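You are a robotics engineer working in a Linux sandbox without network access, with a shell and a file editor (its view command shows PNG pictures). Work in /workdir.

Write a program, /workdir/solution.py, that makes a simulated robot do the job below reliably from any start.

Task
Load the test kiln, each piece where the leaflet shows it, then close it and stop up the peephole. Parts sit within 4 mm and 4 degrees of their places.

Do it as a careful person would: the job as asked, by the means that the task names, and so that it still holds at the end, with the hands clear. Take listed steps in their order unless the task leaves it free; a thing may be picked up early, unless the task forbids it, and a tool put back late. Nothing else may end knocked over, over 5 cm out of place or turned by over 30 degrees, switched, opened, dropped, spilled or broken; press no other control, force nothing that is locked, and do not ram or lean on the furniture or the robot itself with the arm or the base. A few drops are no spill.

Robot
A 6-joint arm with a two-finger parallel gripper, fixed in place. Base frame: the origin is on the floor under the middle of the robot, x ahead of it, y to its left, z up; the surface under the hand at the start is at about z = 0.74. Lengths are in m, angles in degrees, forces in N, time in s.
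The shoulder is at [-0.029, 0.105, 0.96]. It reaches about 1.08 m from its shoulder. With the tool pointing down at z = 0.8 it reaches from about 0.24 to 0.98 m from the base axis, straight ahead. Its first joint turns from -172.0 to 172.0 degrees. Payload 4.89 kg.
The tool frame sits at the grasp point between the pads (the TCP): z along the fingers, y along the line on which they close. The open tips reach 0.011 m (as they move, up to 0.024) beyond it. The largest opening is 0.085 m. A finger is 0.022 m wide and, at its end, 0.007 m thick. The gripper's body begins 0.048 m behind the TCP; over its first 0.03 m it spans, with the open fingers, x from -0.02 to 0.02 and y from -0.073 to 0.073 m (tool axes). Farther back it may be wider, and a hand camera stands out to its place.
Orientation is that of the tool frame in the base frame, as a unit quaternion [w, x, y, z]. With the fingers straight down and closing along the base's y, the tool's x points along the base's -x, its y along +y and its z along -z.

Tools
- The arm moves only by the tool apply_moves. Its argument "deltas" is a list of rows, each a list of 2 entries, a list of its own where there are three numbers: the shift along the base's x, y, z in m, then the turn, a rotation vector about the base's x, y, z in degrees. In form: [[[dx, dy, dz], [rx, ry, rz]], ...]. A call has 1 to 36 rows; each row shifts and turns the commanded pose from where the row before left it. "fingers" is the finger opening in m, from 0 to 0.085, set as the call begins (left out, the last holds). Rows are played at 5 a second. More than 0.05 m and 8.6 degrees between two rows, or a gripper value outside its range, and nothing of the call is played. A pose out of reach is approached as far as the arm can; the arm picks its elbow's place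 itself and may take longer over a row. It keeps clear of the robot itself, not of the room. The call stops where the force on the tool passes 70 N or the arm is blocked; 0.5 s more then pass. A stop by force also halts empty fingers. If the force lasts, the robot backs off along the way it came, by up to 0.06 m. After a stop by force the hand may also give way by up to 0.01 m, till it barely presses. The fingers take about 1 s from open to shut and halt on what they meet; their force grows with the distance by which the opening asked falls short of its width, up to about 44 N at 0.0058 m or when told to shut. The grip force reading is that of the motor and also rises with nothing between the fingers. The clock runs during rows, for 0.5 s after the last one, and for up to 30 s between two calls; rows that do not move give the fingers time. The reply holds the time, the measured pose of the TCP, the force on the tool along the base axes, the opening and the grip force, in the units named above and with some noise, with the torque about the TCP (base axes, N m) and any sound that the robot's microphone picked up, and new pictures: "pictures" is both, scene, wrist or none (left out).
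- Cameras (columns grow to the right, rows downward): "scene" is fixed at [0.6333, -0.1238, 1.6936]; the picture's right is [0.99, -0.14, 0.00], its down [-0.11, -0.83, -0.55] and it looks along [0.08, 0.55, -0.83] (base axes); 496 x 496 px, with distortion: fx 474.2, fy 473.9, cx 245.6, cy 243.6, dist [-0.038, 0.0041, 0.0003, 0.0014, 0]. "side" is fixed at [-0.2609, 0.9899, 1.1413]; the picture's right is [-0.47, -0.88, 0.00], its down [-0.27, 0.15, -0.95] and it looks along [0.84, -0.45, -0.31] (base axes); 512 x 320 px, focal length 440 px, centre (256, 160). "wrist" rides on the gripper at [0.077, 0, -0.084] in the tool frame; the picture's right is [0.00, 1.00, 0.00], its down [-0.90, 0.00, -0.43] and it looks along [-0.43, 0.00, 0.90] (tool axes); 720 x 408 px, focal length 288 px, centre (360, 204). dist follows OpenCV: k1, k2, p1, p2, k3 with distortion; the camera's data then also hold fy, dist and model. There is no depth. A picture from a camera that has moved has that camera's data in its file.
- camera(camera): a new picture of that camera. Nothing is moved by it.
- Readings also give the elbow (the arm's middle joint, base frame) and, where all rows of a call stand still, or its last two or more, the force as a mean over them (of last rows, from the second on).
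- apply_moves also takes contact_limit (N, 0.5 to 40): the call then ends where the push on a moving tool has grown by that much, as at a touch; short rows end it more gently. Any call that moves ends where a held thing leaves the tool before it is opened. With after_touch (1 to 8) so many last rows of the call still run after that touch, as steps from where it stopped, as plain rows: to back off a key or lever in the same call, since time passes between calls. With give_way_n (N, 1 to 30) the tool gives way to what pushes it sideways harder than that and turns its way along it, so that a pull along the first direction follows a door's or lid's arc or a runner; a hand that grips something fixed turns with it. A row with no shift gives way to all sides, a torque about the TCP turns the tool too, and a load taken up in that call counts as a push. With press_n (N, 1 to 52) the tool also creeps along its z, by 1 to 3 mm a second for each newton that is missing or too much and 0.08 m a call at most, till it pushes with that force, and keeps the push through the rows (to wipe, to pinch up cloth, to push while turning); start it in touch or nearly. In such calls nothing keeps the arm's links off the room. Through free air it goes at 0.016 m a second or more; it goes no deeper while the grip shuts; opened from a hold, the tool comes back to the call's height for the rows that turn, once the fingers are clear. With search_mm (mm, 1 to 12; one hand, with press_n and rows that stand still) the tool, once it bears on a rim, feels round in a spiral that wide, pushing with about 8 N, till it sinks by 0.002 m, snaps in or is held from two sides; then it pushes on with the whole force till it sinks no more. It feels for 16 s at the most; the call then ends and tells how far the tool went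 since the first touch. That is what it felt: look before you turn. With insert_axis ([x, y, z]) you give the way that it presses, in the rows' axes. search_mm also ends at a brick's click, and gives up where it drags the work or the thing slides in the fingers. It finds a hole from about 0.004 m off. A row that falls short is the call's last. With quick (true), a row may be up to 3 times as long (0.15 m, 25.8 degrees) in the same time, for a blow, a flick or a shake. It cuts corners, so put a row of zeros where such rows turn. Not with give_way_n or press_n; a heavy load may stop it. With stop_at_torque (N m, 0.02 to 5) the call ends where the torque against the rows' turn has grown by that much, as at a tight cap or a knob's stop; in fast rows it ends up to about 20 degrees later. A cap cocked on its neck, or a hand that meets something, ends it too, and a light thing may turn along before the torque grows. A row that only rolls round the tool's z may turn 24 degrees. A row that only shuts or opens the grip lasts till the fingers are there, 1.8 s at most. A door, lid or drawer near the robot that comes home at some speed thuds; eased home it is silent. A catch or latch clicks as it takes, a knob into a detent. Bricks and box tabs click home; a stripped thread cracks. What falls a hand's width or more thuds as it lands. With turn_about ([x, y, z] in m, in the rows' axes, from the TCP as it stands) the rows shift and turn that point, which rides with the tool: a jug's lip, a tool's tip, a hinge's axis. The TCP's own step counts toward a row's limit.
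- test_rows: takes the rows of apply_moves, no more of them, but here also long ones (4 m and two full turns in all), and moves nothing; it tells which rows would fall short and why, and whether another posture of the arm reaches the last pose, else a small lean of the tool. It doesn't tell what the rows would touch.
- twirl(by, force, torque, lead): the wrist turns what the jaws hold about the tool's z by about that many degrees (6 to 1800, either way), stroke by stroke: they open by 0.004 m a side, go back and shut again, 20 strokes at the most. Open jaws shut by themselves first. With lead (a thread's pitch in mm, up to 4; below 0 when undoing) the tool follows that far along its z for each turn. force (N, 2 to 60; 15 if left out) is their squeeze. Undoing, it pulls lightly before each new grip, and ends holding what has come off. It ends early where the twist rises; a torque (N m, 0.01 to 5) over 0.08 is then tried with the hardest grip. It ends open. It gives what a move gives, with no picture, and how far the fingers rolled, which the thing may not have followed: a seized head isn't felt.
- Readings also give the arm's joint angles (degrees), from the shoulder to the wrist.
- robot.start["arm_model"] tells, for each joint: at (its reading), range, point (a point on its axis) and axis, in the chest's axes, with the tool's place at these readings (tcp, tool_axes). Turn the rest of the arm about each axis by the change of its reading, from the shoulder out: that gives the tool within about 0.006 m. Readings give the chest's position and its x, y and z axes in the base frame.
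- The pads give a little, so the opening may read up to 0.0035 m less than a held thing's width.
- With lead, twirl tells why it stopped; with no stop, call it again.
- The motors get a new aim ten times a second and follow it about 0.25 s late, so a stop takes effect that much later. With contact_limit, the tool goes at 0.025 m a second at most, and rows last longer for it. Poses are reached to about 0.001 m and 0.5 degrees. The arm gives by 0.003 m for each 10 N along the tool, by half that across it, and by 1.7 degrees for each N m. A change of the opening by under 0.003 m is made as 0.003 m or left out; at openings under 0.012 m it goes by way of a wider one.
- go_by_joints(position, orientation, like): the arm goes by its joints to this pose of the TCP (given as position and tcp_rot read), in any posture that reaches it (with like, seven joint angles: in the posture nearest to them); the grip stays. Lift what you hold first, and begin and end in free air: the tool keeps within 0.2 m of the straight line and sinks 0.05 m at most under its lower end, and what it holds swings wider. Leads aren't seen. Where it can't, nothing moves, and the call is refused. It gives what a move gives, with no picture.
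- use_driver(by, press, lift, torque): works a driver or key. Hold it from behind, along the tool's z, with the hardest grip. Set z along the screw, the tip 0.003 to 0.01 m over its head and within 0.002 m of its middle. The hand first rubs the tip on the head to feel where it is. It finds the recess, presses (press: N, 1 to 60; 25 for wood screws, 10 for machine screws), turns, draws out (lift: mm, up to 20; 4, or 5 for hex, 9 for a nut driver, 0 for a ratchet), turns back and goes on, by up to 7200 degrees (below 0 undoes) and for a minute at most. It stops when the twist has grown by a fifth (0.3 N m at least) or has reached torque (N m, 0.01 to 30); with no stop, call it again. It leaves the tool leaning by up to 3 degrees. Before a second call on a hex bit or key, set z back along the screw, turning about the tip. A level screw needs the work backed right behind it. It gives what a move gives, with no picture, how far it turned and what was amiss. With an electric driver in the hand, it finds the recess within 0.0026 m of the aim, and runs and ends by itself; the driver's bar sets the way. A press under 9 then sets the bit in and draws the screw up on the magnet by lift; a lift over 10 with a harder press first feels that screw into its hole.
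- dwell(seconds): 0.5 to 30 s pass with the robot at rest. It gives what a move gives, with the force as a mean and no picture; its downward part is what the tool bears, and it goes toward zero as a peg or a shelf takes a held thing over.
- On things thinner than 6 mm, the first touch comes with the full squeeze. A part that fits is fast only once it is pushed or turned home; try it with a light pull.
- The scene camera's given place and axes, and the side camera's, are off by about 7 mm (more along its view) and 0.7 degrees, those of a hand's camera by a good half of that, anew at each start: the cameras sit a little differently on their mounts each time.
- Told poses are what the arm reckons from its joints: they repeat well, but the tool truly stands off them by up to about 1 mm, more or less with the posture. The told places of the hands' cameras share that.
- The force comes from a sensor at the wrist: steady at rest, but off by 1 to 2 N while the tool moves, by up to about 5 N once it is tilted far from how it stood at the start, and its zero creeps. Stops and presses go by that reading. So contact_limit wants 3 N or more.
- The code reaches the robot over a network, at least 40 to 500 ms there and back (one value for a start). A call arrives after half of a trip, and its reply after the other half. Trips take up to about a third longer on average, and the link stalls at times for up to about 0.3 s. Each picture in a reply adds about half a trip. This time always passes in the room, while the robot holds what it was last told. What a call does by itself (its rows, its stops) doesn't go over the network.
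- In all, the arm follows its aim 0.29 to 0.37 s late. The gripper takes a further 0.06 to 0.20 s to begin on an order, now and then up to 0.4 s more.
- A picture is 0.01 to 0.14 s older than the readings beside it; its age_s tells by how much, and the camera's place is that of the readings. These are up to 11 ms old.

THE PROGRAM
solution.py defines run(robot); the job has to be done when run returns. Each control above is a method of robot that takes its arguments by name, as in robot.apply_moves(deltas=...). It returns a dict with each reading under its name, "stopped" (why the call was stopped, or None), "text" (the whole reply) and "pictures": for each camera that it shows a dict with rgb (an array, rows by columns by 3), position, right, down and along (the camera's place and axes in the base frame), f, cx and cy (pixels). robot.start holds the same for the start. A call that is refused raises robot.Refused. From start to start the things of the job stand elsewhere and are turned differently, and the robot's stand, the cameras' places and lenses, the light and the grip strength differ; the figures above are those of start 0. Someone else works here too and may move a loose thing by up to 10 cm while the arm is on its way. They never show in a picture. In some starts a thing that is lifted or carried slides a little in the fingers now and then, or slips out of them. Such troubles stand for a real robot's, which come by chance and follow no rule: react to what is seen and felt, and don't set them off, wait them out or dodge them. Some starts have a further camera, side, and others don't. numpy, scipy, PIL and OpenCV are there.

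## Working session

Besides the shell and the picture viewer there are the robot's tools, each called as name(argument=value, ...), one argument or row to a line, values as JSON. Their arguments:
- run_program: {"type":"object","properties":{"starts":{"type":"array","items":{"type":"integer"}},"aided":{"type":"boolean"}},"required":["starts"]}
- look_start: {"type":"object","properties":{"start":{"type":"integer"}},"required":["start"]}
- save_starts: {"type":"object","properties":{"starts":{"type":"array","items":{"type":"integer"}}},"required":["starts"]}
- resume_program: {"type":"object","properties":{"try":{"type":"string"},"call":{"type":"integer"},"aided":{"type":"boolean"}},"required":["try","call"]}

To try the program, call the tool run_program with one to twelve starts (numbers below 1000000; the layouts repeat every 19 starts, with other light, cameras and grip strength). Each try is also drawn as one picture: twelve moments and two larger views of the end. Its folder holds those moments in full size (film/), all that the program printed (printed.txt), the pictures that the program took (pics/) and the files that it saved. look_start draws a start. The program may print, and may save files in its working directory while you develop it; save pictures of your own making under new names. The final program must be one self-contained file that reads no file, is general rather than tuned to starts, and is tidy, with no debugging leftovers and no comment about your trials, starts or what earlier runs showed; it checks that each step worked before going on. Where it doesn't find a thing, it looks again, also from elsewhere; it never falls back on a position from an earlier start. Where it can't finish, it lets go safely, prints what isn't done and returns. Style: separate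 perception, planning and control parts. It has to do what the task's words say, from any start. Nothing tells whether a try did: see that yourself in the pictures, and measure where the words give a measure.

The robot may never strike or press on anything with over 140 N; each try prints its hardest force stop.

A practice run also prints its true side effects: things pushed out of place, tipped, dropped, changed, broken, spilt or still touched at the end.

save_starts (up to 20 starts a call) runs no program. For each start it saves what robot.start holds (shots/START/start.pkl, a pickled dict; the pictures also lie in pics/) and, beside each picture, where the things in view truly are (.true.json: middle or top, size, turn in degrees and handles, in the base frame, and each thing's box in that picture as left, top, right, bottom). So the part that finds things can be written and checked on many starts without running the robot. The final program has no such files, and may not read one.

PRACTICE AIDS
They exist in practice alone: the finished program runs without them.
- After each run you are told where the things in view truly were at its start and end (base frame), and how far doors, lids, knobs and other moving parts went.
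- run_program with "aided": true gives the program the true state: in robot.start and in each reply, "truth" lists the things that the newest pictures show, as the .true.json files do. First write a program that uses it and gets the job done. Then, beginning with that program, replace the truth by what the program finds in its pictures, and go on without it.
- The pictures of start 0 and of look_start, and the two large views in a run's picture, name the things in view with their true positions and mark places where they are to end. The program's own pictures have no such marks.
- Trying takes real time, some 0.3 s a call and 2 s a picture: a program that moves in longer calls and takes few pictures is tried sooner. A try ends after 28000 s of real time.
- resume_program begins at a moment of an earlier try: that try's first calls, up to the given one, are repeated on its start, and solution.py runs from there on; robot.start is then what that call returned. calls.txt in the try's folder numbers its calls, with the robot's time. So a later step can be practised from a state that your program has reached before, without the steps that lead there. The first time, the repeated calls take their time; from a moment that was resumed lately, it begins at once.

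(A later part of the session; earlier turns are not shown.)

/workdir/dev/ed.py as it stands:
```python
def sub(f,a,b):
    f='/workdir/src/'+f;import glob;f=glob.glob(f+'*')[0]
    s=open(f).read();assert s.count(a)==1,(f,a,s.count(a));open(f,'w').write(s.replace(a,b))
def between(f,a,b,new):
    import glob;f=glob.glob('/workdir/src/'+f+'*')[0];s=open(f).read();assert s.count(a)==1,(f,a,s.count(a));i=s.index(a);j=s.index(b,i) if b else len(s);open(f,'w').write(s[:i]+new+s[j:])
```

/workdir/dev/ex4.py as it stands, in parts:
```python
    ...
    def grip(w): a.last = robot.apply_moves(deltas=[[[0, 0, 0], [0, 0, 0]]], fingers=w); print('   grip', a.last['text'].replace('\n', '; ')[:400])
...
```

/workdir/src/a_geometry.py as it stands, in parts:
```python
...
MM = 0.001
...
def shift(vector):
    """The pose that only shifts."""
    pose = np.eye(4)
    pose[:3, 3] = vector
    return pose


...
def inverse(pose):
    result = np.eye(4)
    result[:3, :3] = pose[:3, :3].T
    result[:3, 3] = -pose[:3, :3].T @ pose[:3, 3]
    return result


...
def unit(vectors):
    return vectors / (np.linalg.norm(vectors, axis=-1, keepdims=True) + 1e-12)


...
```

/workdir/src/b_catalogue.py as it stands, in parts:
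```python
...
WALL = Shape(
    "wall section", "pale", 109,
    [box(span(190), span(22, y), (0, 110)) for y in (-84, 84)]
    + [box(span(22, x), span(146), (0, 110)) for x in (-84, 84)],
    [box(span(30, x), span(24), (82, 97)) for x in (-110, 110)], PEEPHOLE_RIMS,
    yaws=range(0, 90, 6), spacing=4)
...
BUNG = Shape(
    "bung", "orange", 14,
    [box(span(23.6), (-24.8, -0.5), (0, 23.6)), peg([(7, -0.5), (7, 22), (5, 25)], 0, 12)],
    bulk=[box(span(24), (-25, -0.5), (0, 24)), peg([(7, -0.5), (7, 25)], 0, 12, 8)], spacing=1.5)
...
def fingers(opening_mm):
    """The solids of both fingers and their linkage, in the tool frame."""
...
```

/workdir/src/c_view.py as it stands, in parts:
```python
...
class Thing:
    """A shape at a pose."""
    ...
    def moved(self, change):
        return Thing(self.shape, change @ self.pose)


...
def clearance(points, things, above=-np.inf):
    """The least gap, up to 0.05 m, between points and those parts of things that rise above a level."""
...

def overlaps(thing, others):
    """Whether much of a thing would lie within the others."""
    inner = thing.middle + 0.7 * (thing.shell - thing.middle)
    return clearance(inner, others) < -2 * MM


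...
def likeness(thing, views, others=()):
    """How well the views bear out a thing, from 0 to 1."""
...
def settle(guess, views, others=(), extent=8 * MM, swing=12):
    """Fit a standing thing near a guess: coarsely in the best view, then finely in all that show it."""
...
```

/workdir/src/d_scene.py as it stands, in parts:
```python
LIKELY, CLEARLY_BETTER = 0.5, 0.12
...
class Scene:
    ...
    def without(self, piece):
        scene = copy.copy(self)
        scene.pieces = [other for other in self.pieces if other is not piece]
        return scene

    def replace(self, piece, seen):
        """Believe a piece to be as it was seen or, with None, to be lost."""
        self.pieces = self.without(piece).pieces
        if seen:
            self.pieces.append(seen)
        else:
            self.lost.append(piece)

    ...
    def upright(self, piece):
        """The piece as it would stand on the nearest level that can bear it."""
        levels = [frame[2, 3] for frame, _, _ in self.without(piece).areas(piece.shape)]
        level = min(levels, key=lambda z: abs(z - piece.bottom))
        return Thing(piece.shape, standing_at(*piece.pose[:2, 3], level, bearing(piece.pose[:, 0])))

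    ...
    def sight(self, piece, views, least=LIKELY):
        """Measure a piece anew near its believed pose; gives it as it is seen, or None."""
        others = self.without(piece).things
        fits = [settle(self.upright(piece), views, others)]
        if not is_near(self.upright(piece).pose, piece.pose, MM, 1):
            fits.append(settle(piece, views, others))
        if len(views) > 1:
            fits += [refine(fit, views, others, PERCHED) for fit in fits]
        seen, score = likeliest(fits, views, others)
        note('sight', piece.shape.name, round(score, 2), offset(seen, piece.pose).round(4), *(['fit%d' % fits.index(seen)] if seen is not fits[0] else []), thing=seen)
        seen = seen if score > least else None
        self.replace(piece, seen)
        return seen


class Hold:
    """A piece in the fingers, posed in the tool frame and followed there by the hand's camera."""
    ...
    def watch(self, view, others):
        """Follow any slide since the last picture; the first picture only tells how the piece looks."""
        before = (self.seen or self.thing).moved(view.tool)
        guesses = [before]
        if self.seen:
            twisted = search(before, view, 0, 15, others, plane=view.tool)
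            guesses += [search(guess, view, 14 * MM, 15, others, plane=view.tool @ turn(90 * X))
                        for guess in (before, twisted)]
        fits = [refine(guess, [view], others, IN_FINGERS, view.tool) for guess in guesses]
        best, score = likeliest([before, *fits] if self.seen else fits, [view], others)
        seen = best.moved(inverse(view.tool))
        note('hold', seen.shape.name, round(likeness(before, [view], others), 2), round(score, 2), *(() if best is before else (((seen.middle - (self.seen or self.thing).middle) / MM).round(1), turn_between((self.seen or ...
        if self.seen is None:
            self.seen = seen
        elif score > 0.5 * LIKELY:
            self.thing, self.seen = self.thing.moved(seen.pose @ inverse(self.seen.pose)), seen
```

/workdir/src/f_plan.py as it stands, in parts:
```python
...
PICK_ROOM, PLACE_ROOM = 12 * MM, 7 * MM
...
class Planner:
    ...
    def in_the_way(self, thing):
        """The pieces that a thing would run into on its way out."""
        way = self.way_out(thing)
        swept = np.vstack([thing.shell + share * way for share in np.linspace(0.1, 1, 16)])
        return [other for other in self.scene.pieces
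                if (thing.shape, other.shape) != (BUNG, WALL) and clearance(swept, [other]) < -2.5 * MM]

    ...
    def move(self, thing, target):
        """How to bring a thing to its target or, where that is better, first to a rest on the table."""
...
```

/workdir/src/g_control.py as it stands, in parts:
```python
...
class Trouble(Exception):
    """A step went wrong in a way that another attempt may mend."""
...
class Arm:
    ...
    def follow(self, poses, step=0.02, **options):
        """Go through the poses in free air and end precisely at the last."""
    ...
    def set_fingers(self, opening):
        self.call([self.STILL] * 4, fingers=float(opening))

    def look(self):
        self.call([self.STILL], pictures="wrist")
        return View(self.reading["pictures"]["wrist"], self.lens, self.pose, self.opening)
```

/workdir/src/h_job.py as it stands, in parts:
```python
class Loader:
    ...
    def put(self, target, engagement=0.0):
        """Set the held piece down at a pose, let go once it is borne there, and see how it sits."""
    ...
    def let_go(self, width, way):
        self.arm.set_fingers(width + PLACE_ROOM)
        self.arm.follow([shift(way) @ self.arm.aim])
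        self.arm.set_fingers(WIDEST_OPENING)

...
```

```bash
cd /workdir && cat src/h_*.py dev/hook.py dev/build.sh dev/sum.sh dev/ed.py
```

```text
class Loader:
    """Does the leaflet's steps one after the other, checks each, and mends what goes wrong."""

    MOST_ATTEMPTS = 8   # for one step
    MOST_MOVES = 10     # for one step, with those that clear its way
    SQUEEZE = 8 * MM

    # Outlooks over the table, in the kiln's frame: x, y, heading, distance, lean.
    ROUND = [(-0.3, 0.17, 10, 0.46, 22), (-0.4, -0.16, 0, 0.42, 3), (0, -0.17, 0, 0.42, 3),
             (0.4, -0.16, 0, 0.42, 3), (0.33, 0.15, -10, 0.46, 22), (0, 0.2, 0, 0.47, 24)]
    SECOND_ROUND = [(-0.2, 0.1, -40, 0.42, 5), (-0.5, 0.1, 30, 0.42, 15), (-0.35, -0.15, 70, 0.42, 0),
                    (0, -0.15, 70, 0.42, 0), (0, -0.15, -70, 0.42, 0), (0.35, -0.15, -70, 0.42, 0),
                    (0.5, 0.1, -30, 0.42, 15), (0.2, 0.1, 40, 0.42, 5)]

    def __init__(self, robot):
        self.arm = Arm(robot)
        self.kinematics = Kinematics(robot.start)
        self.scene = self.planner = self.hold = None

    def work(self):
        self.survey()
        attempts, step = Counter(), STEPS[0]
        while attempts[step] < self.MOST_ATTEMPTS:
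            try:
                self.regain()
                step = self.scene.next_step()
                if step is None or step.covers:
                    self.check_kiln(step)
                if step is None:
                    return
                self.load(step)
            except Trouble as trouble:
                print(f"{step.shape.name if step else 'last check'}: {trouble}")
            attempts[step] += 1
        raise Trouble("too many attempts")

    def withdraw(self):
        """Let go of anything still held where it is borne, and take the hand clear."""
        if self.hold and self.is_holding():
            self.arm.feel(shift((self.scene.level - self.arm.aim[2, 3]) * Z) @ self.arm.aim, 5)
            self.arm.set_fingers(self.hold.width + PLACE_ROOM)
        if self.scene and self.arm.aim[2, 3] < self.scene.level + 0.25:
            self.arm.feel(shift(0.1 * Z) @ self.arm.aim, 10)

    # ---- getting about and looking

    def go(self, pose, opening=WIDEST_OPENING):
        held = self.hold and self.hold.thing
        poses = None if pose is None else self.planner.route(self.arm.aim, pose, opening, held)
        if poses is None:
            raise Trouble("there is no clear way")
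        if held:
            self.arm.follow(poses, 0.03)
        else:
            self.arm.follow(poses, 0.045, fingers=float(opening))

    def look_from(self, outlooks):
        """Pictures from those of the outlooks (target, heading, distance, lean) that can be got to."""
        views = []
        for outlook in outlooks:
            try:
                self.go(self.planner.outlook(*outlook))
                views.append(self.arm.look())
            except Trouble as trouble:
                print(f"an outlook is left out: {trouble}")
        return views

    def over_table(self, outlooks):
        kiln = self.scene.kiln.pose
        return [(apply(kiln, (x, y, 0)), bearing(kiln[:, 1]) + heading, distance, lean)
                for x, y, heading, distance, lean in outlooks]

    def around(self, point, distance=0.3, veer=35, lean=8):
        """Two outlooks on a point, from the kiln's front left and front right."""
        return [(point, bearing(self.scene.kiln.pose[:, 1]) + side, distance, lean) for side in (-veer, veer)]

    def kiln_guesses(self):
        """Places at which to look for the kiln: what the fixed cameras suggest, then all round."""
        pictures, hand = self.arm.robot.start["pictures"], self.arm.pose[:3, 3]
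        for name in ("scene", "side"):
            if name in pictures:
                yield from (kiln for _, kiln in guess_kiln(View(pictures[name], Lens(pictures[name])), hand))
        for veer in (0, -35, 35, -70, 70):
            yield Thing(KILN, turn((bearing(hand) + veer) * Z) @ standing_at(0.7, 0, TABLE_Z, 0))

    def find_kiln(self):
        """Find the kiln base and calibrate the hand's camera on it; gives the views of it."""
        for guess in self.kiln_guesses():
            self.scene = Scene(guess)
            self.planner = Planner(self.kinematics, self.scene)
            self.arm.lens.mount = np.eye(4)
            views = self.look_from([(guess.middle, bearing(guess.middle), 0.38, 0)])
            found = views and guess_kiln(views[0], self.arm.pose[:3, 3])
            note('kiln', [round(support, 2) for support, _ in found])
            support, kiln = max(found, key=lambda entry: entry[0], default=(0, None))
            if support < 0.9 * LIKELY:
                continue
            kiln = self.scene.kiln = face_front(kiln, views)
            views += self.look_from((kiln.middle, bearing(kiln.pose[:, 1]) + veer, 0.28, lean)
                                    for veer, lean in ((-135, -15), (-65, 0), (65, 0), (135, -15)))
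            kiln = self.scene.kiln = face_front(calibrate(kiln, views), views)
            note('calibrated', [round(edge_support(kiln, view)[0], 2) for view in views])
            if len(views) > 2 and np.mean([edge_support(kiln, view)[0] for view in views]) > LIKELY:
                return views
        self.scene = None
        raise Trouble("the kiln is nowhere to be seen")

    def survey(self):
        views = self.find_kiln()
        self.arm.lens.grey = measure_grey(self.scene.kiln, views)
        views += self.look_from(self.over_table(self.ROUND))
        self.scene.kiln = calibrate(self.scene.kiln, views)
        self.scene.take_stock(views)
        note('survey', self.scene.kiln.pose[:3, 3].round(4), round(bearing(self.scene.kiln.pose[:, 0]), 2), len(views), len(self.scene.pieces), len(self.scene.cards), scene=self.scene)
        if self.scene.missing:
            self.search()

    def search(self):
        """Look for missing pieces: where they were last, then over the table, then from other sides."""
        spots = [(*piece.middle[:2], self.scene.level + 0.04) for piece in self.scene.lost]
        rounds = [self.around(np.array(spot), 0.33) for spot in spots]
        for outlooks in rounds + [self.over_table(self.SECOND_ROUND), self.over_table(self.ROUND)]:
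            views = self.look_from(outlooks)
            if views:
                self.scene.find_missing(views)
            if not self.scene.missing:
                break
        self.scene.lost = []

    def regain(self):
        """After a setback, put down what is still in the fingers and find what has gone astray."""
        if self.hold and self.is_holding():
            self.set_aside()
        elif self.hold:
            self.scene.lost.append(self.hold.thing.moved(self.arm.pose))
            self.hold = None
        if self.scene.lost:
            self.search()

    def check_kiln(self, step):
        """See that the steps before this one (None: all steps) still hold, as far as they lie open."""
        views = self.look_from(self.around(self.scene.kiln.middle + (0.04 if step else 0.09) * Z))
        for piece in filter(None, map(self.scene.placed, STEPS)):
            if not self.planner.without(piece).in_the_way(piece) and self.scene.doubts(piece, views):
                self.scene.sight(piece, self.near_views(piece), 0.5 * LIKELY)
        if self.scene.next_step() is not step:
            raise Trouble("something in the kiln is out of place")

    def near_views(self, piece):
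        """Pictures of a piece from near by, from either side and from the front."""
        distance = 0.16 + piece.shape.radius
        views = self.look_from([*self.around(piece.middle, distance, 55, 10),
                                (piece.middle, bearing(self.scene.kiln.pose[:, 1]), distance, 28)])
        if not views:
            raise Trouble(f"the {piece.shape.name} cannot be looked at")
        return views

    # ---- handling

    def is_holding(self):
        return self.arm.opening > self.hold.width - 0.7 * self.SQUEEZE

    def load(self, step):
        """Bring a piece to a step's place, and see that it is there."""
        if not self.scene.piece_for(step):
            self.search()
        for _ in range(self.MOST_MOVES):
            if self.scene.placed(step):
                note('placed', step.shape.name, (offset(self.scene.placed(step), self.scene.target(step)) / (MM, 1)).round(1))
                return
            piece, target = self.scene.piece_for(step), self.scene.target(step)
            if not piece:
                raise Trouble("it is nowhere to be seen")
            move = self.planner.next_move(piece, target)
            if not move:
                self.scene.replace(piece, None)
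                raise Trouble("no grip serves")
            final = (offset(Thing(step.shape, move.target), target) < step.slack).all()
            note('move', move.piece.shape.name, round(move.cost, 1), round(move.grip.cost, 1), self.kinematics.joints(move.pick).round(), '' if final else 'relay')
            if self.pick(move):
                self.put(move.target, step.engagement if final else 0.0)

    def pick(self, move):
        """Take a piece up; False if it stands so far from its believed pose that a new plan is due."""
        piece, width, step = move.piece, move.grip.width, self.scene.next_step()
        out = shift(self.planner.without(piece).way_out(piece))
        self.go(out @ move.pick, width + PICK_ROOM)
        seen = self.scene.sight(piece, [self.arm.look()])
        if not seen:
            raise Trouble(f"the {piece.shape.name} is not where it was")
        if (offset(seen, piece.pose) > (5 * MM, 4)).any() or self.scene.next_step() is not step:
            return False
        tool = aligned(seen, piece.pose).pose @ inverse(piece.pose) @ move.pick
        self.arm.follow([out @ tool])
        met = self.arm.feel(tool, 6) > 2.5 * MM
        if not met:
            self.arm.set_fingers(width - self.SQUEEZE)
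            note('grip', round(self.arm.opening / MM, 1), self.arm.reading['finger_force'], self.arm.reading['wrist_force'], ((self.arm.pose - tool)[:3, 3] / MM).round(1))
        if met or abs(self.arm.opening - width + MM) > 4.5 * MM:
            self.planner.shunned.append(tool)
            self.scene.replace(seen, None)
            self.arm.set_fingers(width + PICK_ROOM)
            self.arm.follow([out @ tool])
            raise Trouble("the fingers met something" if met else "the fingers did not shut on the piece")
        self.scene.pieces.remove(seen)
        self.hold = Hold(Thing(piece.shape, inverse(move.grip.tool)), width)
        self.hold.watch(self.arm.look(), self.scene.things)
        self.arm.follow([out @ tool])
        return True

    def put(self, target, engagement=0.0):
        """Set the held piece down at a pose, let go once it is borne there, and see how it sits."""
        piece, width = Thing(self.hold.thing.shape, target), self.hold.width
        way = self.planner.way_out(piece)
        out, sideways = shift(way), way[2] == 0
        self.go(out @ target @ inverse(self.hold.thing.pose), width)
        for attempt in range(3):
            self.hold.watch(self.arm.look(), self.scene.things)
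            if not self.is_holding():
                raise Trouble("the piece has slipped out")
            tool = target @ inverse(self.hold.thing.pose)
            self.arm.follow([out @ tool])
            short = self.arm.feel(tool, 8 if engagement else 5, 8 * MM, engagement)
            if sideways and attempt > 0 and short > 3.5 * MM:
                self.arm.feel_round(-way)
                short = (self.arm.pose - tool)[:3, 3] @ unit(way)
            note('touch', round(short / MM, 1), self.arm.reading['wrist_force'], round(self.arm.opening / MM, 1), ((self.arm.pose - tool)[:3, 3] @ target[:3, :3] / MM).round(1))
            if short < (3.5 * MM if sideways or attempt == 0 else 0.01):
                break
            self.arm.follow([shift(way - short * unit(way)) @ self.arm.aim])
        else:
            raise Trouble("the piece does not go home")
        if sideways:
            self.arm.ease(tool, apply(target, PEG_MIDDLE))
        self.hold = None
        self.scene.pieces.append(piece)
        self.let_go(width, way - short * unit(way))
        if sideways:
            self.square(piece, tool, width, way)
        elif not self.scene.sight(piece, [self.arm.look()]):
            raise Trouble(f"the {piece.shape.name} is not as it was put")

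    def let_go(self, width, way):
        self.arm.set_fingers(width + PLACE_ROOM)
        self.arm.follow([shift(way) @ self.arm.aim])
        self.arm.set_fingers(WIDEST_OPENING)

    def square(self, bung, tool, width, way):
        """The bung can roll about its peg as it is let go; if it has, grip it again where it sits."""
        target = bung.pose
        for _ in range(self.MOST_ATTEMPTS):
            views = self.near_views(bung)
            bung = self.scene.sight(bung, views)
            if not bung:
                raise Trouble("the bung is not as it was put")
            seated = refine(bung, views, self.scene.without(bung).things, IN_PEEPHOLE, target @ shift(PEG_MIDDLE))
            aside = (apply(inverse(target) @ seated.pose, PEG_MIDDLE) - PEG_MIDDLE)[0]
            note('square', round(aside / MM, 1), (turn_between(target, seated.pose) @ target[:3, :3]).round(1), ((seated.middle - apply(target, BUNG.middle)) @ target[:3, :3] / MM).round(1), len(views), thing=seated)
            if abs(turn_between(target, seated.pose) @ target[:3, 1]) < 1.3:
                return
            again = shift(aside * target[:3, 0]) @ tool
            self.go(shift(way) @ again, width + PICK_ROOM)
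            if self.arm.feel(again, 6) < 2.5 * MM:
                self.arm.set_fingers(width - self.SQUEEZE)
                self.arm.ease(again, apply(target, PEG_MIDDLE))
            self.let_go(width, way)

    def set_aside(self):
        """Put the held piece on a free place on the table."""
        grip = Grip(inverse(self.hold.thing.pose), self.hold.width, 0)
        move = self.planner.aside(self.hold.thing.moved(self.arm.pose), [(0, grip, self.arm.pose)])
        if not move:
            raise Trouble("there is no place to put it down")
        self.put(move.target)


def run(robot):
    loader = Loader(robot)
    try:
        loader.work()
        print("The kiln is loaded and closed, and the peephole is stopped.")
    except Trouble as trouble:
        steps = loader.scene.open_steps() if loader.scene else STEPS
        print(f"Given up ({trouble}). Not in place: {', '.join(step.shape.name for step in steps)}.")
        try:
            loader.withdraw()
        except Trouble as further:
            print(f"The hand could not be taken clear: {further}")

# ---- dev hook
import pickle, traceback, time
_notes = []
def note(*a, thing=None, scene=None):
    _notes.append((_L.n, len(_L.shots) - 1, ' '.join(map(str, a)), thing and (thing.shape.name, thing.pose), scene and [(t.shape.name, t.pose) for t in scene.things]))
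class _Log:
    def __init__(s, robot): s._r = robot; s.start = robot.start; s.Refused = robot.Refused; s.shots = []; s.last = robot.start; s.n = 0; s.calls = []
    def __getattr__(s, name):
        f = getattr(s._r, name)
        def call(**kw):
            r = f(**kw); s.n += 1
            if 'position' in r: s.last = r
            s.calls.append((s.n, name, kw, {k: v for k, v in r.items() if k != 'pictures'}))
            if r.get('stopped') and 'contact_limit' not in kw or 'sound' in r: note('!!', r.get('stopped'), r.get('sound'))
            for cam, p in (r.get('pictures') or {}).items():
                s.shots.append(dict(cam=cam, pic=p, n=s.n, r={k: s.last[k] for k in ('position', 'tcp_rot', 'gripper_width', 't')}, truth=r.get('truth')))
            return r
        return call
_run = run
_print = print
def print(*a): note('PRINT', *a); _print(*a)
_Arm_init = Arm.__init__
def _init(self, robot): _Arm_init(self, robot); _L.lens = self.lens
Arm.__init__ = _init
def run(robot):
    global _L
    _L = _Log(robot); t0 = time.process_time()
    try: _run(_L)
    except Exception: note(traceback.format_exc()); _print(traceback.format_exc()[-400:])
    finally:
        note('cpu', round(time.process_time() - t0), 'sim', _L.last['t'], 'pictures', len(_L.shots))
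        for s in _L.shots: s['pic'] = {**s['pic'], 'rgb': None}
        pickle.dump(dict(start={k: v for k, v in robot.start.items() if k != 'pictures'}, shots=_L.shots, notes=_notes, calls=_L.calls, mount=_L.lens.mount, seat=_L.lens.seat, grey=_L.lens.grey), open('log.pkl', 'wb'))
        open('notes.txt', 'w').write('\n'.join(f'{n} p{i} {t}' for n, i, t, _, _ in _notes) + '\n')
#!/bin/sh
cd /workdir && cat src/*.py dev/hook.py > solution.py && python -c "import solution" && rm -rf __pycache__
#!/bin/sh
# short digest of a batch's notes
for d in /workdir/runs/$1_start*; do python - "$d" <<'P'
import sys,re
d=sys.argv[1];L=open(d+'/notes.txt').read().splitlines();out=[]
for l in L:
    w=l.split(' ',2)
    if len(w)<3: out.append(l);continue
    p,t=w[1],w[2];num=[float(x) for x in re.findall(r'-?\d+\.?\d*(?:e[-+]\d+)?',t)]
    k=t.split()[0]
    if k=='PRINT' and 'loaded and closed' not in t or k in('!!','Traceback'): out.append(p+' '+t[:90])
    elif k=='placed' and (num[0]>1.9 or num[1]>2): out.append(p+' '+t)
    elif k=='sight' and (num[0]<.62 or num[1]>.0035): out.append(p+' '+t)
    elif k=='found' and num[0]<.58: out.append(p+' '+t[:60])
    elif k=='doubt?' and (num[1]<.55 or num[2]>.0015): out.append(p+' '+t)
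    elif k=='hold' and (num[1]<.45 or 'SLID' in t and max(map(abs,num[2:5]))>2.5): out.append(p+' '+t)
    elif k=='touch' and abs(num[0])>2.5: out.append(p+' '+t)
    elif k=='move' and 'relay' in t: out.append(p+' '+t[:28]+' relay')
    elif k=='cpu': out.append(t)
print(d.split('_')[-1]+':',' | '.join(re.sub(r'\s+',' ',o) for o in out))
P
done
def sub(f,a,b):
    f='/workdir/src/'+f;import glob;f=glob.glob(f+'*')[0]
    s=open(f).read();assert s.count(a)==1,(f,a,s.count(a));open(f,'w').write(s.replace(a,b))
def between(f,a,b,new):
    import glob;f=glob.glob('/workdir/src/'+f+'*')[0];s=open(f).read();assert s.count(a)==1,(f,a,s.count(a));i=s.index(a);j=s.index(b,i) if b else len(s);open(f,'w').write(s[:i]+new+s[j:])
```

```bash
cd /workdir && python - <<'E'
exec(open('/workdir/dev/ed.py').read())
sub('c','''def overlaps(thing, others):
    """Whether much of a thing would lie within the others."""
    inner = thing.middle + 0.7 * (thing.shell - thing.middle)
    return clearance(inner, others) < -2 * MM
''','''def can_clash(thing, other):
    """All shapes shut each other out, except that the bung goes into the wall section."""
    return (thing.shape, other.shape) != (BUNG, WALL)


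def overlaps(thing, others):
    """Whether much of a thing would lie within the others."""
    inner = thing.middle + 0.7 * (thing.shell - thing.middle)
    return clearance(inner, [other for other in others if can_clash(thing, other)]) < -2 * MM
''')
sub('f','''                if (thing.shape, other.shape) != (BUNG, WALL) and clearance''','''                if can_clash(thing, other) and clearance''')
sub('d','''fits = [settle(self.upright(piece), views, others)]''','''fits = [settle(self.upright(piece), views, others, 20 * MM)]''')
sub('d','''        """Follow any slide since the last picture; the first picture only tells how the piece looks."""''',
'''        """Follow any slide since the last picture, and give the piece's likeness.

        The first picture only tells how the piece looks in the fingers.
        """''')
sub('d','''self.thing.moved(seen.pose @ inverse(self.seen.pose)), seen
''','''self.thing.moved(seen.pose @ inverse(self.seen.pose)), seen
        return score
''')
between('h','''        if met or abs(self.arm.opening - width + MM)''','''    def put(''','''        if met or abs(self.arm.opening - width + MM) > 4.5 * MM:
            self.planner.shunned.append(tool)
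            self.scene.replace(seen, None)
            self.let_go(width + PICK_ROOM, out @ tool)
            raise Trouble("the fingers met something" if met else "the fingers did not shut on the piece")
        hold = Hold(Thing(piece.shape, inverse(move.grip.tool)), width)
        if hold.watch(self.arm.look(), self.scene.without(seen).things) < LIKELY and self.doubted is not step:
            self.doubted = step
            self.let_go(width + PICK_ROOM, out @ tool)
            return False
        self.scene.pieces.remove(seen)
        self.hold = hold
        self.arm.follow([out @ tool])
        return True

''')
sub('h','''        """Take a piece up; False if it stands so far from its believed pose that a new plan is due."""''',
'''        """Take a piece up; False if it isn't quite where it was believed, so that a new plan is due.

        A piece that looks wrong in the fingers is let go and measured again, once for each step.
        """''')
sub('h','''        self.scene = self.planner = self.hold = None
''','''        self.scene = self.planner = self.hold = self.doubted = None
''')
sub('h','''        self.let_go(width, way - short * unit(way))
''','''        self.let_go(width + PLACE_ROOM, shift(way - short * unit(way)) @ self.arm.aim)
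''')
sub('h','''    def let_go(self, width, way):
        self.arm.set_fingers(width + PLACE_ROOM)
        self.arm.follow([shift(way) @ self.arm.aim])
''','''    def let_go(self, opening, retreat):
        """Open the fingers a little, and wide once the hand has drawn back."""
        self.arm.set_fingers(opening)
        self.arm.follow([retreat])
''')
sub('h','''            self.let_go(width, way)
''','''            self.let_go(width + PLACE_ROOM, shift(way) @ self.arm.aim)
''')
E
sh dev/build.sh; ls runs | tail -12
```

```text
016_start27
016_start30
016_start31
016_start32
016_start35
016_start36
017_start31
018_start31
019_start35
020_start31
021_start31
022_start31
```

run_program(
  starts=[33,34,37,50,54,41],
)

```text
start 33: the program ran to its end; ended at 646 s after 276 calls; force stops 0; side effects: none; picture: runs/023_start33/film.png
truly, at the start (base frame, m): kiln prop middle [0.214, 0.639, 0.759], turned -47.0 degrees; kiln shelf middle [0.271, 0.543, 0.744], turned -42.0 degrees; kiln prop middle [0.078, 0.72, 0.759], turned 33.0 degrees; kiln shelf middle [0.392, 0.556, 0.744], turned -40.0 degrees; pink unfired dish middle [0.496, 0.259, 0.751], turned 152.0 degrees; yellow unfired dish middle [0.745, 0.053, 0.751], turned -155.0 degrees; blue unfired cup middle [0.875, 0.022, 0.759], turned -141.0 degrees; green unfired vase middle [0.751, 0.386, 0.761], turned -108.0 degrees; purple unfired bowl middle [0.642, 0.274, 0.754], turned 26.0 degrees; witness cone pack middle [0.689, 0.543, 0.758], turned 118.0 degrees; kiln wall section middle [0.333, 0.822, 0.795], turned -22.0 degrees; kiln lid middle [0.821, 0.245, 0.766], turned -46.0 degrees; peephole bung middle [0.653, 0.142, 0.752], turned 127.0 degrees
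truly, at the end (base frame, m): kiln prop middle [0.573, 0.489, 0.802], turned 135.0 degrees; kiln shelf middle [0.561, 0.427, 0.825], turned -45.0 degrees; kiln prop middle [0.502, 0.417, 0.802], turned -45.0 degrees; kiln shelf middle [0.512, 0.477, 0.825], turned -45.0 degrees; pink unfired dish middle [0.514, 0.474, 0.794], turned 137.0 degrees; yellow unfired dish middle [0.559, 0.431, 0.794], turned 152.0 degrees; blue unfired cup middle [0.536, 0.501, 0.849], turned -166.0 degrees; green unfired vase middle [0.585, 0.451, 0.851], turned -41.0 degrees; purple unfired bowl middle [0.489, 0.454, 0.844], turned 45.0 degrees; witness cone pack middle [0.539, 0.405, 0.848], turned 135.0 degrees; kiln wall section middle [0.537, 0.454, 0.83], turned -45.0 degrees; kiln lid middle [0.536, 0.454, 0.904], turned -45.0 degrees; peephole bung middle [0.494, 0.361, 0.848], turned -45.0 degrees; test kiln leaflet middle [0.769, 0.685, 0.873], turned -48.0 degrees
The kiln is loaded and closed, and the peephole is stopped.

start 34: the program ran to its end; ended at 698 s after 275 calls; force stops 0; side effects: none; picture: runs/023_start34/film.png
truly, at the start (base frame, m): kiln prop middle [0.292, 0.666, 0.759], turned -53.0 degrees; kiln shelf middle [0.416, 0.625, 0.744], turned -44.0 degrees; kiln prop middle [0.376, 0.88, 0.759], turned -104.0 degrees; kiln shelf middle [0.472, 0.565, 0.744], turned -55.0 degrees; pink unfired dish middle [0.512, 0.46, 0.751], turned -16.0 degrees; yellow unfired dish middle [0.612, 0.335, 0.751], turned 79.0 degrees; blue unfired cup middle [0.717, 0.359, 0.759], turned -156.0 degrees; green unfired vase middle [0.784, 0.252, 0.761], turned -155.0 degrees; purple unfired bowl middle [0.888, 0.404, 0.754], turned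 -45.0 degrees; witness cone pack middle [0.775, 0.166, 0.758], turned 159.0 degrees; kiln wall section middle [0.539, 0.784, 0.795], turned -46.0 degrees; kiln lid middle [0.995, 0.236, 0.766], turned -127.0 degrees; peephole bung middle [0.906, 0.09, 0.752], turned -75.0 degrees
truly, at the end (base frame, m): kiln prop middle [0.714, 0.559, 0.802], turned 135.0 degrees; kiln shelf middle [0.703, 0.499, 0.825], turned -45.0 degrees; kiln prop middle [0.643, 0.487, 0.802], turned 135.0 degrees; kiln shelf middle [0.654, 0.548, 0.825], turned -45.0 degrees; pink unfired dish middle [0.657, 0.546, 0.794], turned -25.0 degrees; yellow unfired dish middle [0.701, 0.502, 0.794], turned 19.0 degrees; blue unfired cup middle [0.678, 0.571, 0.849], turned -162.0 degrees; green unfired vase middle [0.728, 0.523, 0.851], turned -145.0 degrees; purple unfired bowl middle [0.631, 0.524, 0.844], turned -43.0 degrees; witness cone pack middle [0.68, 0.476, 0.848], turned 135.0 degrees; kiln wall section middle [0.679, 0.524, 0.83], turned -45.0 degrees; kiln lid middle [0.678, 0.524, 0.904], turned -135.0 degrees; peephole bung middle [0.636, 0.43, 0.848], turned -45.0 degrees; test kiln leaflet middle [0.911, 0.755, 0.873], turned -48.0 degrees
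The kiln is loaded and closed, and the peephole is stopped.

start 37: the program ran to its end; ended at 653 s after 278 calls; force stops 0; side effects: none; picture: runs/023_start37/film.png
truly, at the start (base frame, m): kiln prop middle [0.201, 0.832, 0.759], turned -37.0 degrees; kiln shelf middle [0.314, 0.653, 0.744], turned -46.0 degrees; kiln prop middle [0.207, 0.727, 0.759], turned -41.0 degrees; kiln shelf middle [0.36, 0.54, 0.744], turned 47.0 degrees; pink unfired dish middle [0.637, 0.294, 0.751], turned -112.0 degrees; yellow unfired dish middle [0.674, 0.463, 0.751], turned -128.0 degrees; blue unfired cup middle [0.795, 0.179, 0.759], turned 146.0 degrees; green unfired vase middle [0.467, 0.443, 0.761], turned -38.0 degrees; purple unfired bowl middle [0.553, 0.358, 0.754], turned -61.0 degrees; witness cone pack middle [0.748, 0.463, 0.758], turned 45.0 degrees; kiln wall section middle [0.409, 0.827, 0.795], turned -53.0 degrees; kiln lid middle [0.85, 0.356, 0.766], turned -44.0 degrees; peephole bung middle [0.913, 0.192, 0.752], turned 41.0 degrees
truly, at the end (base frame, m): kiln prop middle [0.537, 0.523, 0.802], turned 135.0 degrees; kiln shelf middle [0.598, 0.535, 0.825], turned -45.0 degrees; kiln prop middle [0.607, 0.596, 0.802], turned 135.0 degrees; kiln shelf middle [0.548, 0.583, 0.825], turned 135.0 degrees; pink unfired dish middle [0.551, 0.581, 0.794], turned -70.0 degrees; blue unfired cup middle [0.571, 0.607, 0.849], turned 79.0 degrees; green unfired vase middle [0.622, 0.558, 0.851], turned -53.0 degrees; purple unfired bowl middle [0.524, 0.56, 0.844], turned -24.0 degrees; kiln wall section middle [0.572, 0.559, 0.83], turned -45.0 degrees; kiln lid middle [0.572, 0.559, 0.904], turned -45.0 degrees; peephole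 bung middle [0.913, 0.192, 0.752], turned 41.0 degrees; kiln loading plan middle [0.972, 0.563, 0.873], turned -42.0 degrees
shelf: the shelf is not where it was
bung: a move was stopped in row 22: the arm was blocked
bung: a move was stopped in row 2: the arm was blocked
bung: a move was stopped in row 2: the arm was blocked
bung: a move was stopped in row 3: the arm was blocked (forearm on something outside)
bung: a move was stopped in row 3: the arm was blocked (forearm on something outside)
bung: a move was stopped in row 3: the arm was blocked (forearm on something outside)
bung: a move was stopped in row 3: the arm was blocked (forearm on something outside)
bung: a move was stopped in row 2: the arm was blocked (forearm on something outside)
Given up (too many attempts). Not in place: bung.

start 50: the program ran to its end; ended at 631 s after 272 calls; force stops 0; side effects: none; picture: runs/023_start50/film.png
truly, at the start (base frame, m): kiln prop middle [0.122, 0.667, 0.759], turned 129.0 degrees; kiln shelf middle [0.31, 0.575, 0.744], turned -47.0 degrees; kiln prop middle [0.234, 0.712, 0.759], turned -94.0 degrees; kiln shelf middle [0.401, 0.457, 0.744], turned -150.0 degrees; pink unfired dish middle [0.555, 0.302, 0.751], turned 148.0 degrees; yellow unfired dish middle [0.834, 0.021, 0.751], turned 27.0 degrees; blue unfired cup middle [0.59, 0.227, 0.759], turned 54.0 degrees; green unfired vase middle [0.46, 0.541, 0.761], turned -173.0 degrees; purple unfired bowl middle [0.815, 0.452, 0.754], turned -156.0 degrees; witness cone pack middle [0.907, 0.078, 0.758], turned -90.0 degrees; kiln wall section middle [0.431, 0.753, 0.795], turned -45.0 degrees; kiln lid middle [0.861, 0.241, 0.766], turned -36.0 degrees; peephole bung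 middle [0.718, 0.117, 0.752], turned -176.0 degrees
truly, at the end (base frame, m): kiln prop middle [0.572, 0.418, 0.802], turned -45.0 degrees; kiln shelf middle [0.632, 0.428, 0.825], turned -45.0 degrees; kiln prop middle [0.644, 0.489, 0.802], turned 135.0 degrees; kiln shelf middle [0.583, 0.477, 0.825], turned 135.0 degrees; pink unfired dish middle [0.586, 0.475, 0.794], turned 116.0 degrees; yellow unfired dish middle [0.63, 0.431, 0.794], turned -19.0 degrees; blue unfired cup middle [0.606, 0.501, 0.849], turned -8.0 degrees; green unfired vase middle [0.656, 0.451, 0.851], turned -119.0 degrees; purple unfired bowl middle [0.56, 0.454, 0.844], turned 175.0 degrees; witness cone pack middle [0.61, 0.404, 0.848], turned -45.0 degrees; kiln wall section middle [0.609, 0.453, 0.83], turned -45.0 degrees; kiln lid middle [0.609, 0.453, 0.904], turned -45.0 degrees; peephole bung middle [0.565, 0.36, 0.848], turned -45.0 degrees; test kiln leaflet middle [0.822, 0.673, 0.873], turned -47.0 degrees
The kiln is loaded and closed, and the peephole is stopped.

start 54: the program ran to its end; ended at 729 s after 292 calls; force stops 0; side effects: none; picture: runs/023_start54/film.png
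truly, at the start (base frame, m): kiln prop middle [0.393, 0.773, 0.759], turned -43.0 degrees; kiln shelf middle [0.451, 0.6, 0.744], turned -39.0 degrees; kiln prop middle [0.348, 0.681, 0.759], turned -30.0 degrees; kiln shelf middle [0.648, 0.657, 0.744], turned 102.0 degrees; pink unfired dish middle [0.769, 0.316, 0.751], turned -94.0 degrees; yellow unfired dish middle [0.597, 0.372, 0.751], turned 80.0 degrees; blue unfired cup middle [0.887, 0.101, 0.759], turned 90.0 degrees; green unfired vase middle [0.711, 0.239, 0.761], turned 180.0 degrees; purple unfired bowl middle [0.501, 0.544, 0.754], turned 147.0 degrees; witness cone pack middle [1.028, 0.134, 0.758], turned -121.0 degrees; kiln wall section middle [0.553, 0.874, 0.795], turned -32.0 degrees; kiln lid middle [0.982, 0.293, 0.766], turned 135.0 degrees; peephole bung middle [0.913, 0.163, 0.752], turned 64.0 degrees
truly, at the end (base frame, m): kiln prop middle [0.678, 0.453, 0.802], turned 135.0 degrees; kiln shelf middle [0.739, 0.464, 0.825], turned -45.0 degrees; kiln prop middle [0.75, 0.524, 0.802], turned -45.0 degrees; kiln shelf middle [0.689, 0.513, 0.825], turned 135.0 degrees; pink unfired dish middle [0.692, 0.51, 0.794], turned -62.0 degrees; yellow unfired dish middle [0.736, 0.466, 0.794], turned 7.0 degrees; blue unfired cup middle [0.713, 0.537, 0.849], turned 6.0 degrees; green unfired vase middle [0.762, 0.486, 0.851], turned -177.0 degrees; purple unfired bowl middle [0.666, 0.49, 0.844], turned 96.0 degrees; witness cone pack middle [0.716, 0.44, 0.848], turned -45.0 degrees; kiln wall section middle [0.714, 0.488, 0.83], turned -44.0 degrees; kiln lid middle [0.714, 0.489, 0.904], turned 135.0 degrees; peephole bung middle [0.671, 0.395, 0.848], turned -44.0 degrees; test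 kiln leaflet middle [0.925, 0.664, 0.873], turned -49.0 degrees
The kiln is loaded and closed, and the peephole is stopped.

start 41: the program ran to its end; ended at 829 s after 350 calls; force stops 0; side effects: none; picture: runs/023_start41/film.png
truly, at the start (base frame, m): kiln prop middle [0.247, 0.756, 0.759], turned 121.0 degrees; kiln shelf middle [0.365, 0.702, 0.744], turned -53.0 degrees; kiln prop middle [0.278, 0.861, 0.759], turned 125.0 degrees; kiln shelf middle [0.431, 0.617, 0.744], turned -17.0 degrees; pink unfired dish middle [0.521, 0.42, 0.751], turned 78.0 degrees; yellow unfired dish middle [0.591, 0.346, 0.751], turned -9.0 degrees; blue unfired cup middle [0.684, 0.305, 0.759], turned 160.0 degrees; green unfired vase middle [0.779, 0.499, 0.761], turned 84.0 degrees; purple unfired bowl middle [0.654, 0.413, 0.754], turned 135.0 degrees; witness cone pack middle [0.861, 0.142, 0.758], turned -23.0 degrees; kiln wall section middle [0.435, 0.973, 0.795], turned 90.0 degrees; kiln lid middle [0.901, 0.368, 0.766], turned -45.0 degrees; peephole bung middle [0.813, 0.267, 0.752], turned -142.0 degrees
truly, at the end (base frame, m): kiln prop middle [0.643, 0.63, 0.802], turned -45.0 degrees; kiln shelf middle [0.633, 0.57, 0.825], turned -45.0 degrees; kiln prop middle [0.573, 0.559, 0.802], turned -45.0 degrees; kiln shelf middle [0.583, 0.618, 0.825], turned -45.0 degrees; pink unfired dish middle [0.587, 0.616, 0.794], turned 123.0 degrees; yellow unfired dish middle [0.631, 0.572, 0.794], turned -58.0 degrees; blue unfired cup middle [0.607, 0.642, 0.849], turned 112.0 degrees; green unfired vase middle [0.656, 0.593, 0.851], turned 105.0 degrees; purple unfired bowl middle [0.56, 0.595, 0.844], turned -127.0 degrees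; witness cone pack middle [0.609, 0.545, 0.848], turned -45.0 degrees; kiln wall section middle [0.608, 0.595, 0.83], turned -45.0 degrees; kiln lid middle [0.608, 0.594, 0.904], turned -45.0 degrees; peephole bung middle [0.564, 0.502, 0.848], turned -45.0 degrees; test kiln leaflet middle [0.838, 0.813, 0.873], turned -50.0 degrees
lid: a move was stopped in row 6: the held thing left the tool
lid: a move was stopped in row 6: the held thing left the tool
The kiln is loaded and closed, and the peephole is stopped.
```

View /workdir/runs/023_start37/film.png

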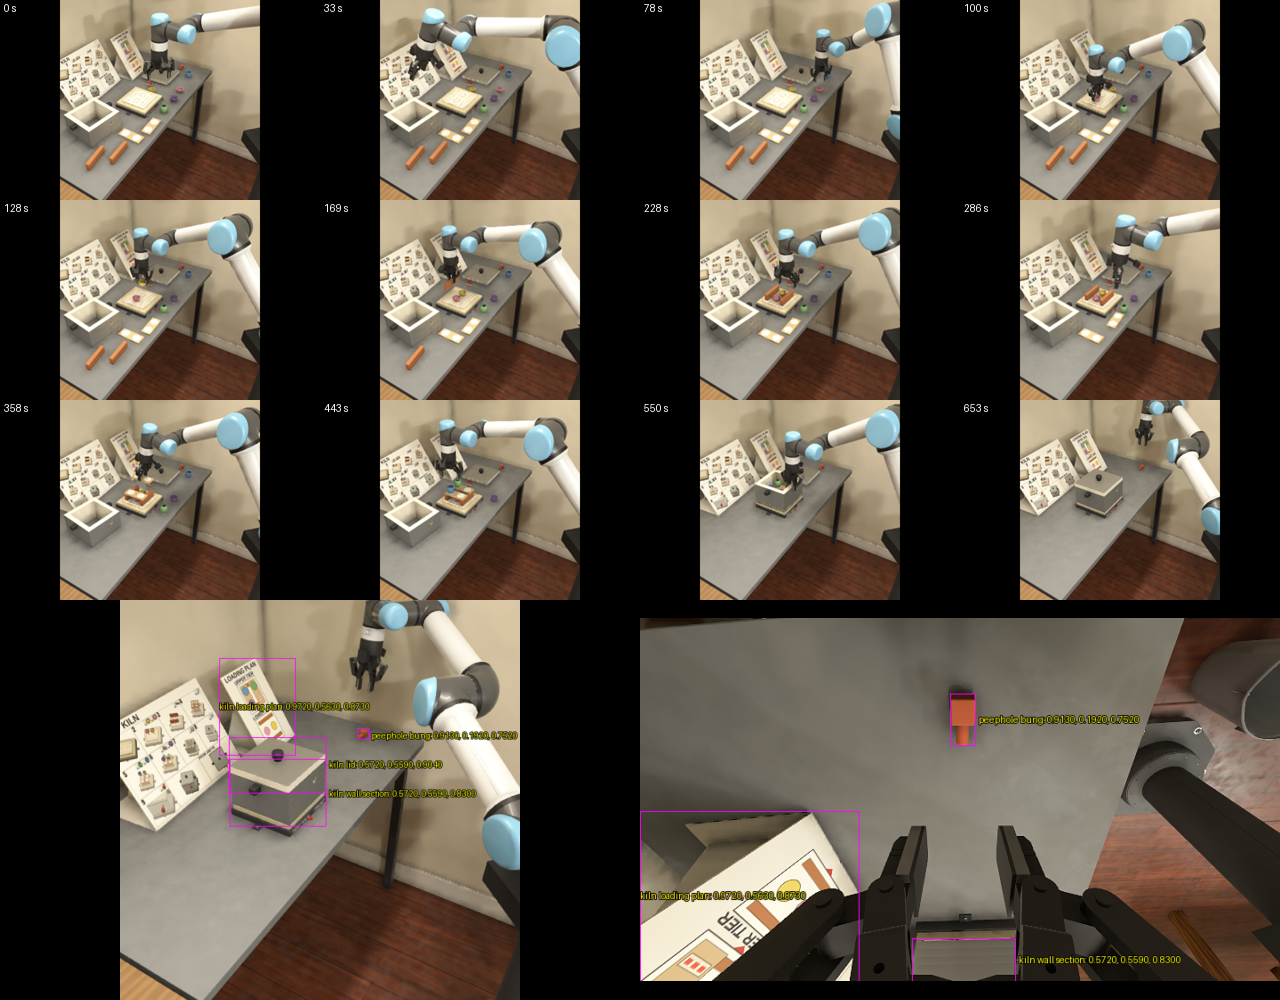

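```bash
cd /workdir && sh dev/sum.sh 023; tail -30 runs/023_start37/notes.txt | cut -c1-200; tail -22 runs/023_start37/calls.txt | cut -c1-220; ls runs/023_start37/film
```

```text
start33: cpu 58 sim 645.6 pictures 73
start34: cpu 59 sim 697.8 pictures 73
start37: p28 doubt? prop 2 0.89 [0.0019 0.1518] | p33 hold shelf 0.04 0.07 [ 0.2 -0.8 -1.2] [ 0.3 0.4 -0.7]  | p34 sight shelf 0.38 [0.0133 4.2106] | p34 PRINT shelf: the shelf is not where it was | p74 !! stopped in row 22: the arm was blocked; the commanded pose is now the measured one None | p74 PRINT bung: a move was stopped in row 22: the arm was blocked | p74 !! stopped in row 2: the arm was blocked; the commanded pose is now the measured one None | p74 PRINT bung: a move was stopped in row 2: the arm was blocked | p74 !! stopped in row 2: the arm was blocked; the commanded pose is now the measured one None | p74 PRINT bung: a move was stopped in row 2: the arm was blocked | p74 !! stopped in row 3: the arm was blocked (forearm on something outside); the commanded pos | p74 PRINT bung: a move was stopped in row 3: the arm was blocked (forearm on something outside | p74 !! stopped in row 3: the arm was blocked (forearm on something outside); the commanded pos | p74 PRINT bung: a move was stopped in row 3: the arm was blocked (forearm on something outside | p74 !! stopped in row 3: the arm was blocked (forearm on something outside); the commanded pos | p74 PRINT bung: a move was stopped in row 3: the arm was blocked (forearm on something outside | p74 !! stopped in row 3: the arm was blocked (forearm on something outside); the commanded pos | p74 PRINT bung: a move was stopped in row 3: the arm was blocked (forearm on something outside | p74 !! stopped in row 2: the arm was blocked (forearm on something outside);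 the commanded pos | p74 PRINT bung: a move was stopped in row 2: the arm was blocked (forearm on something outside | p74 PRINT Given up (too many attempts). Not in place: bung. | cpu 64 sim 652.5 pictures 75
start41: p35 hold shelf 0.19 0.83 [ 1.3 -0.1 4.7] [ 0.1 1.3 -0. ] SLID | p54 move wall section 12.4 5.2 [ relay | p61 hold wall section 0.21 0.73 [ 0.3 -0.5 4.1] [ 0.6 -0.3 -0.1] SLID | p66 !! stopped in row 6: the held thing left the tool; the commanded pose is now the measured  | p66 PRINT lid: a move was stopped in row 6: the held thing left the tool | p72 !! stopped in row 6: the held thing left the tool; the commanded pose is now the measured  | p72 PRINT lid: a move was stopped in row 6: the held thing left the tool | cpu 75 sim 828.4 pictures 96
start50: p70 placed bung [1.3 3.6] | cpu 61 sim 631.0 pictures 73
start54: p64 move bung 9.5 0.0 [ 1. 69. relay | p71 hold bung 0.6 0.82 [ 3.5 0.1 -3.3] [-0. 0.6 -0. ] SLID | p71 touch 3.0 [-4.4, -6.8, -0.3] 24.1 [-1.5 -3. 2.5] | p74 placed bung [2.2 0.2] | cpu 61 sim 729.2 pictures 77
261 p73 hold lid 0.67 0.67
264 p73 touch -0.9 [0.9, 0.5, -1.3] 31.6 [-0.   0.4 -0.9]
268 p74 sight lid 0.87 [0.0012 0.2332]
268 p74 placed lid [1.2 0.2]
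268 p74 move bung 4.4 0.2 [   1.   74.   24.   92.   82. -131.] 
269 p74 !! stopped in row 22: the arm was blocked; the commanded pose is now the measured one None
269 p74 PRINT bung: a move was stopped in row 22: the arm was blocked
269 p74 move bung 4.4 0.2 [   1.   74.   24.   92.   82. -131.] 
270 p74 !! stopped in row 2: the arm was blocked; the commanded pose is now the measured one None
270 p74 PRINT bung: a move was stopped in row 2: the arm was blocked
270 p74 move bung 4.4 0.2 [   1.   74.   24.   92.   82. -131.] 
271 p74 !! stopped in row 2: the arm was blocked; the commanded pose is now the measured one None
271 p74 PRINT bung: a move was stopped in row 2: the arm was blocked
271 p74 move bung 4.4 0.2 [   1.   74.   24.   92.   82. -131.] 
272 p74 !! stopped in row 3: the arm was blocked (forearm on something outside); the commanded pose is now the measured one None
272 p74 PRINT bung: a move was stopped in row 3: the arm was blocked (forearm on something outside)
272 p74 move bung 4.4 0.2 [   1.   74.   24.   92.   82. -131.] 
273 p74 !! stopped in row 3: the arm was blocked (forearm on something outside); the commanded pose is now the measured one None
273 p74 PRINT bung: a move was stopped in row 3: the arm was blocked (forearm on something outside)
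273 p74 move bung 4.4 0.2 [   1.   74.   24.   92.   82. -131.] 
274 p74 !! stopped in row 3: the arm was blocked (forearm on something outside); the commanded pose is now the measured one None
274 p74 PRINT bung: a move was stopped in row 3: the arm was blocked (forearm on something outside)
274 p74 move bung 4.4 0.2 [   1.   74.   24.   92.   82. -131.] 
275 p74 !! stopped in row 3: the arm was blocked (forearm on something outside); the commanded pose is now the measured one None
275 p74 PRINT bung: a move was stopped in row 3: the arm was blocked (forearm on something outside)
275 p74 move bung 4.4 0.2 [   1.   74.   24.   92.   82. -131.] 
276 p74 !! stopped in row 2: the arm was blocked (forearm on something outside); the commanded pose is now the measured one None
276 p74 PRINT bung: a move was stopped in row 2: the arm was blocked (forearm on something outside)
276 p74 PRINT Given up (too many attempts). Not in place: bung.
278 p74 cpu 64 sim 652.5 pictures 75
257 599.5 s apply_moves
258 600.5 s apply_moves
259 602.5 s apply_moves
260 607.1 s apply_moves
261 608.0 s apply_moves
262 611.0 s apply_moves
263 614.5 s apply_moves
264 617.0 s apply_moves
265 618.9 s apply_moves
266 620.8 s apply_moves
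267 623.1 s apply_moves
268 624.1 s apply_moves
269 630.4 s apply_moves
270 631.6 s apply_moves
271 633.7 s apply_moves
272 636.4 s apply_moves
273 638.6 s apply_moves
274 641.0 s apply_moves
275 643.5 s apply_moves
276 645.7 s apply_moves
277 650.6 s apply_moves
278 652.5 s apply_moves
00_0s.png
01_33s.png
02_78s.png
03_100s.png
04_128s.png
05_169s.png
06_228s.png
07_286s.png
08_358s.png
09_443s.png
10_550s.png
11_653s.png
```

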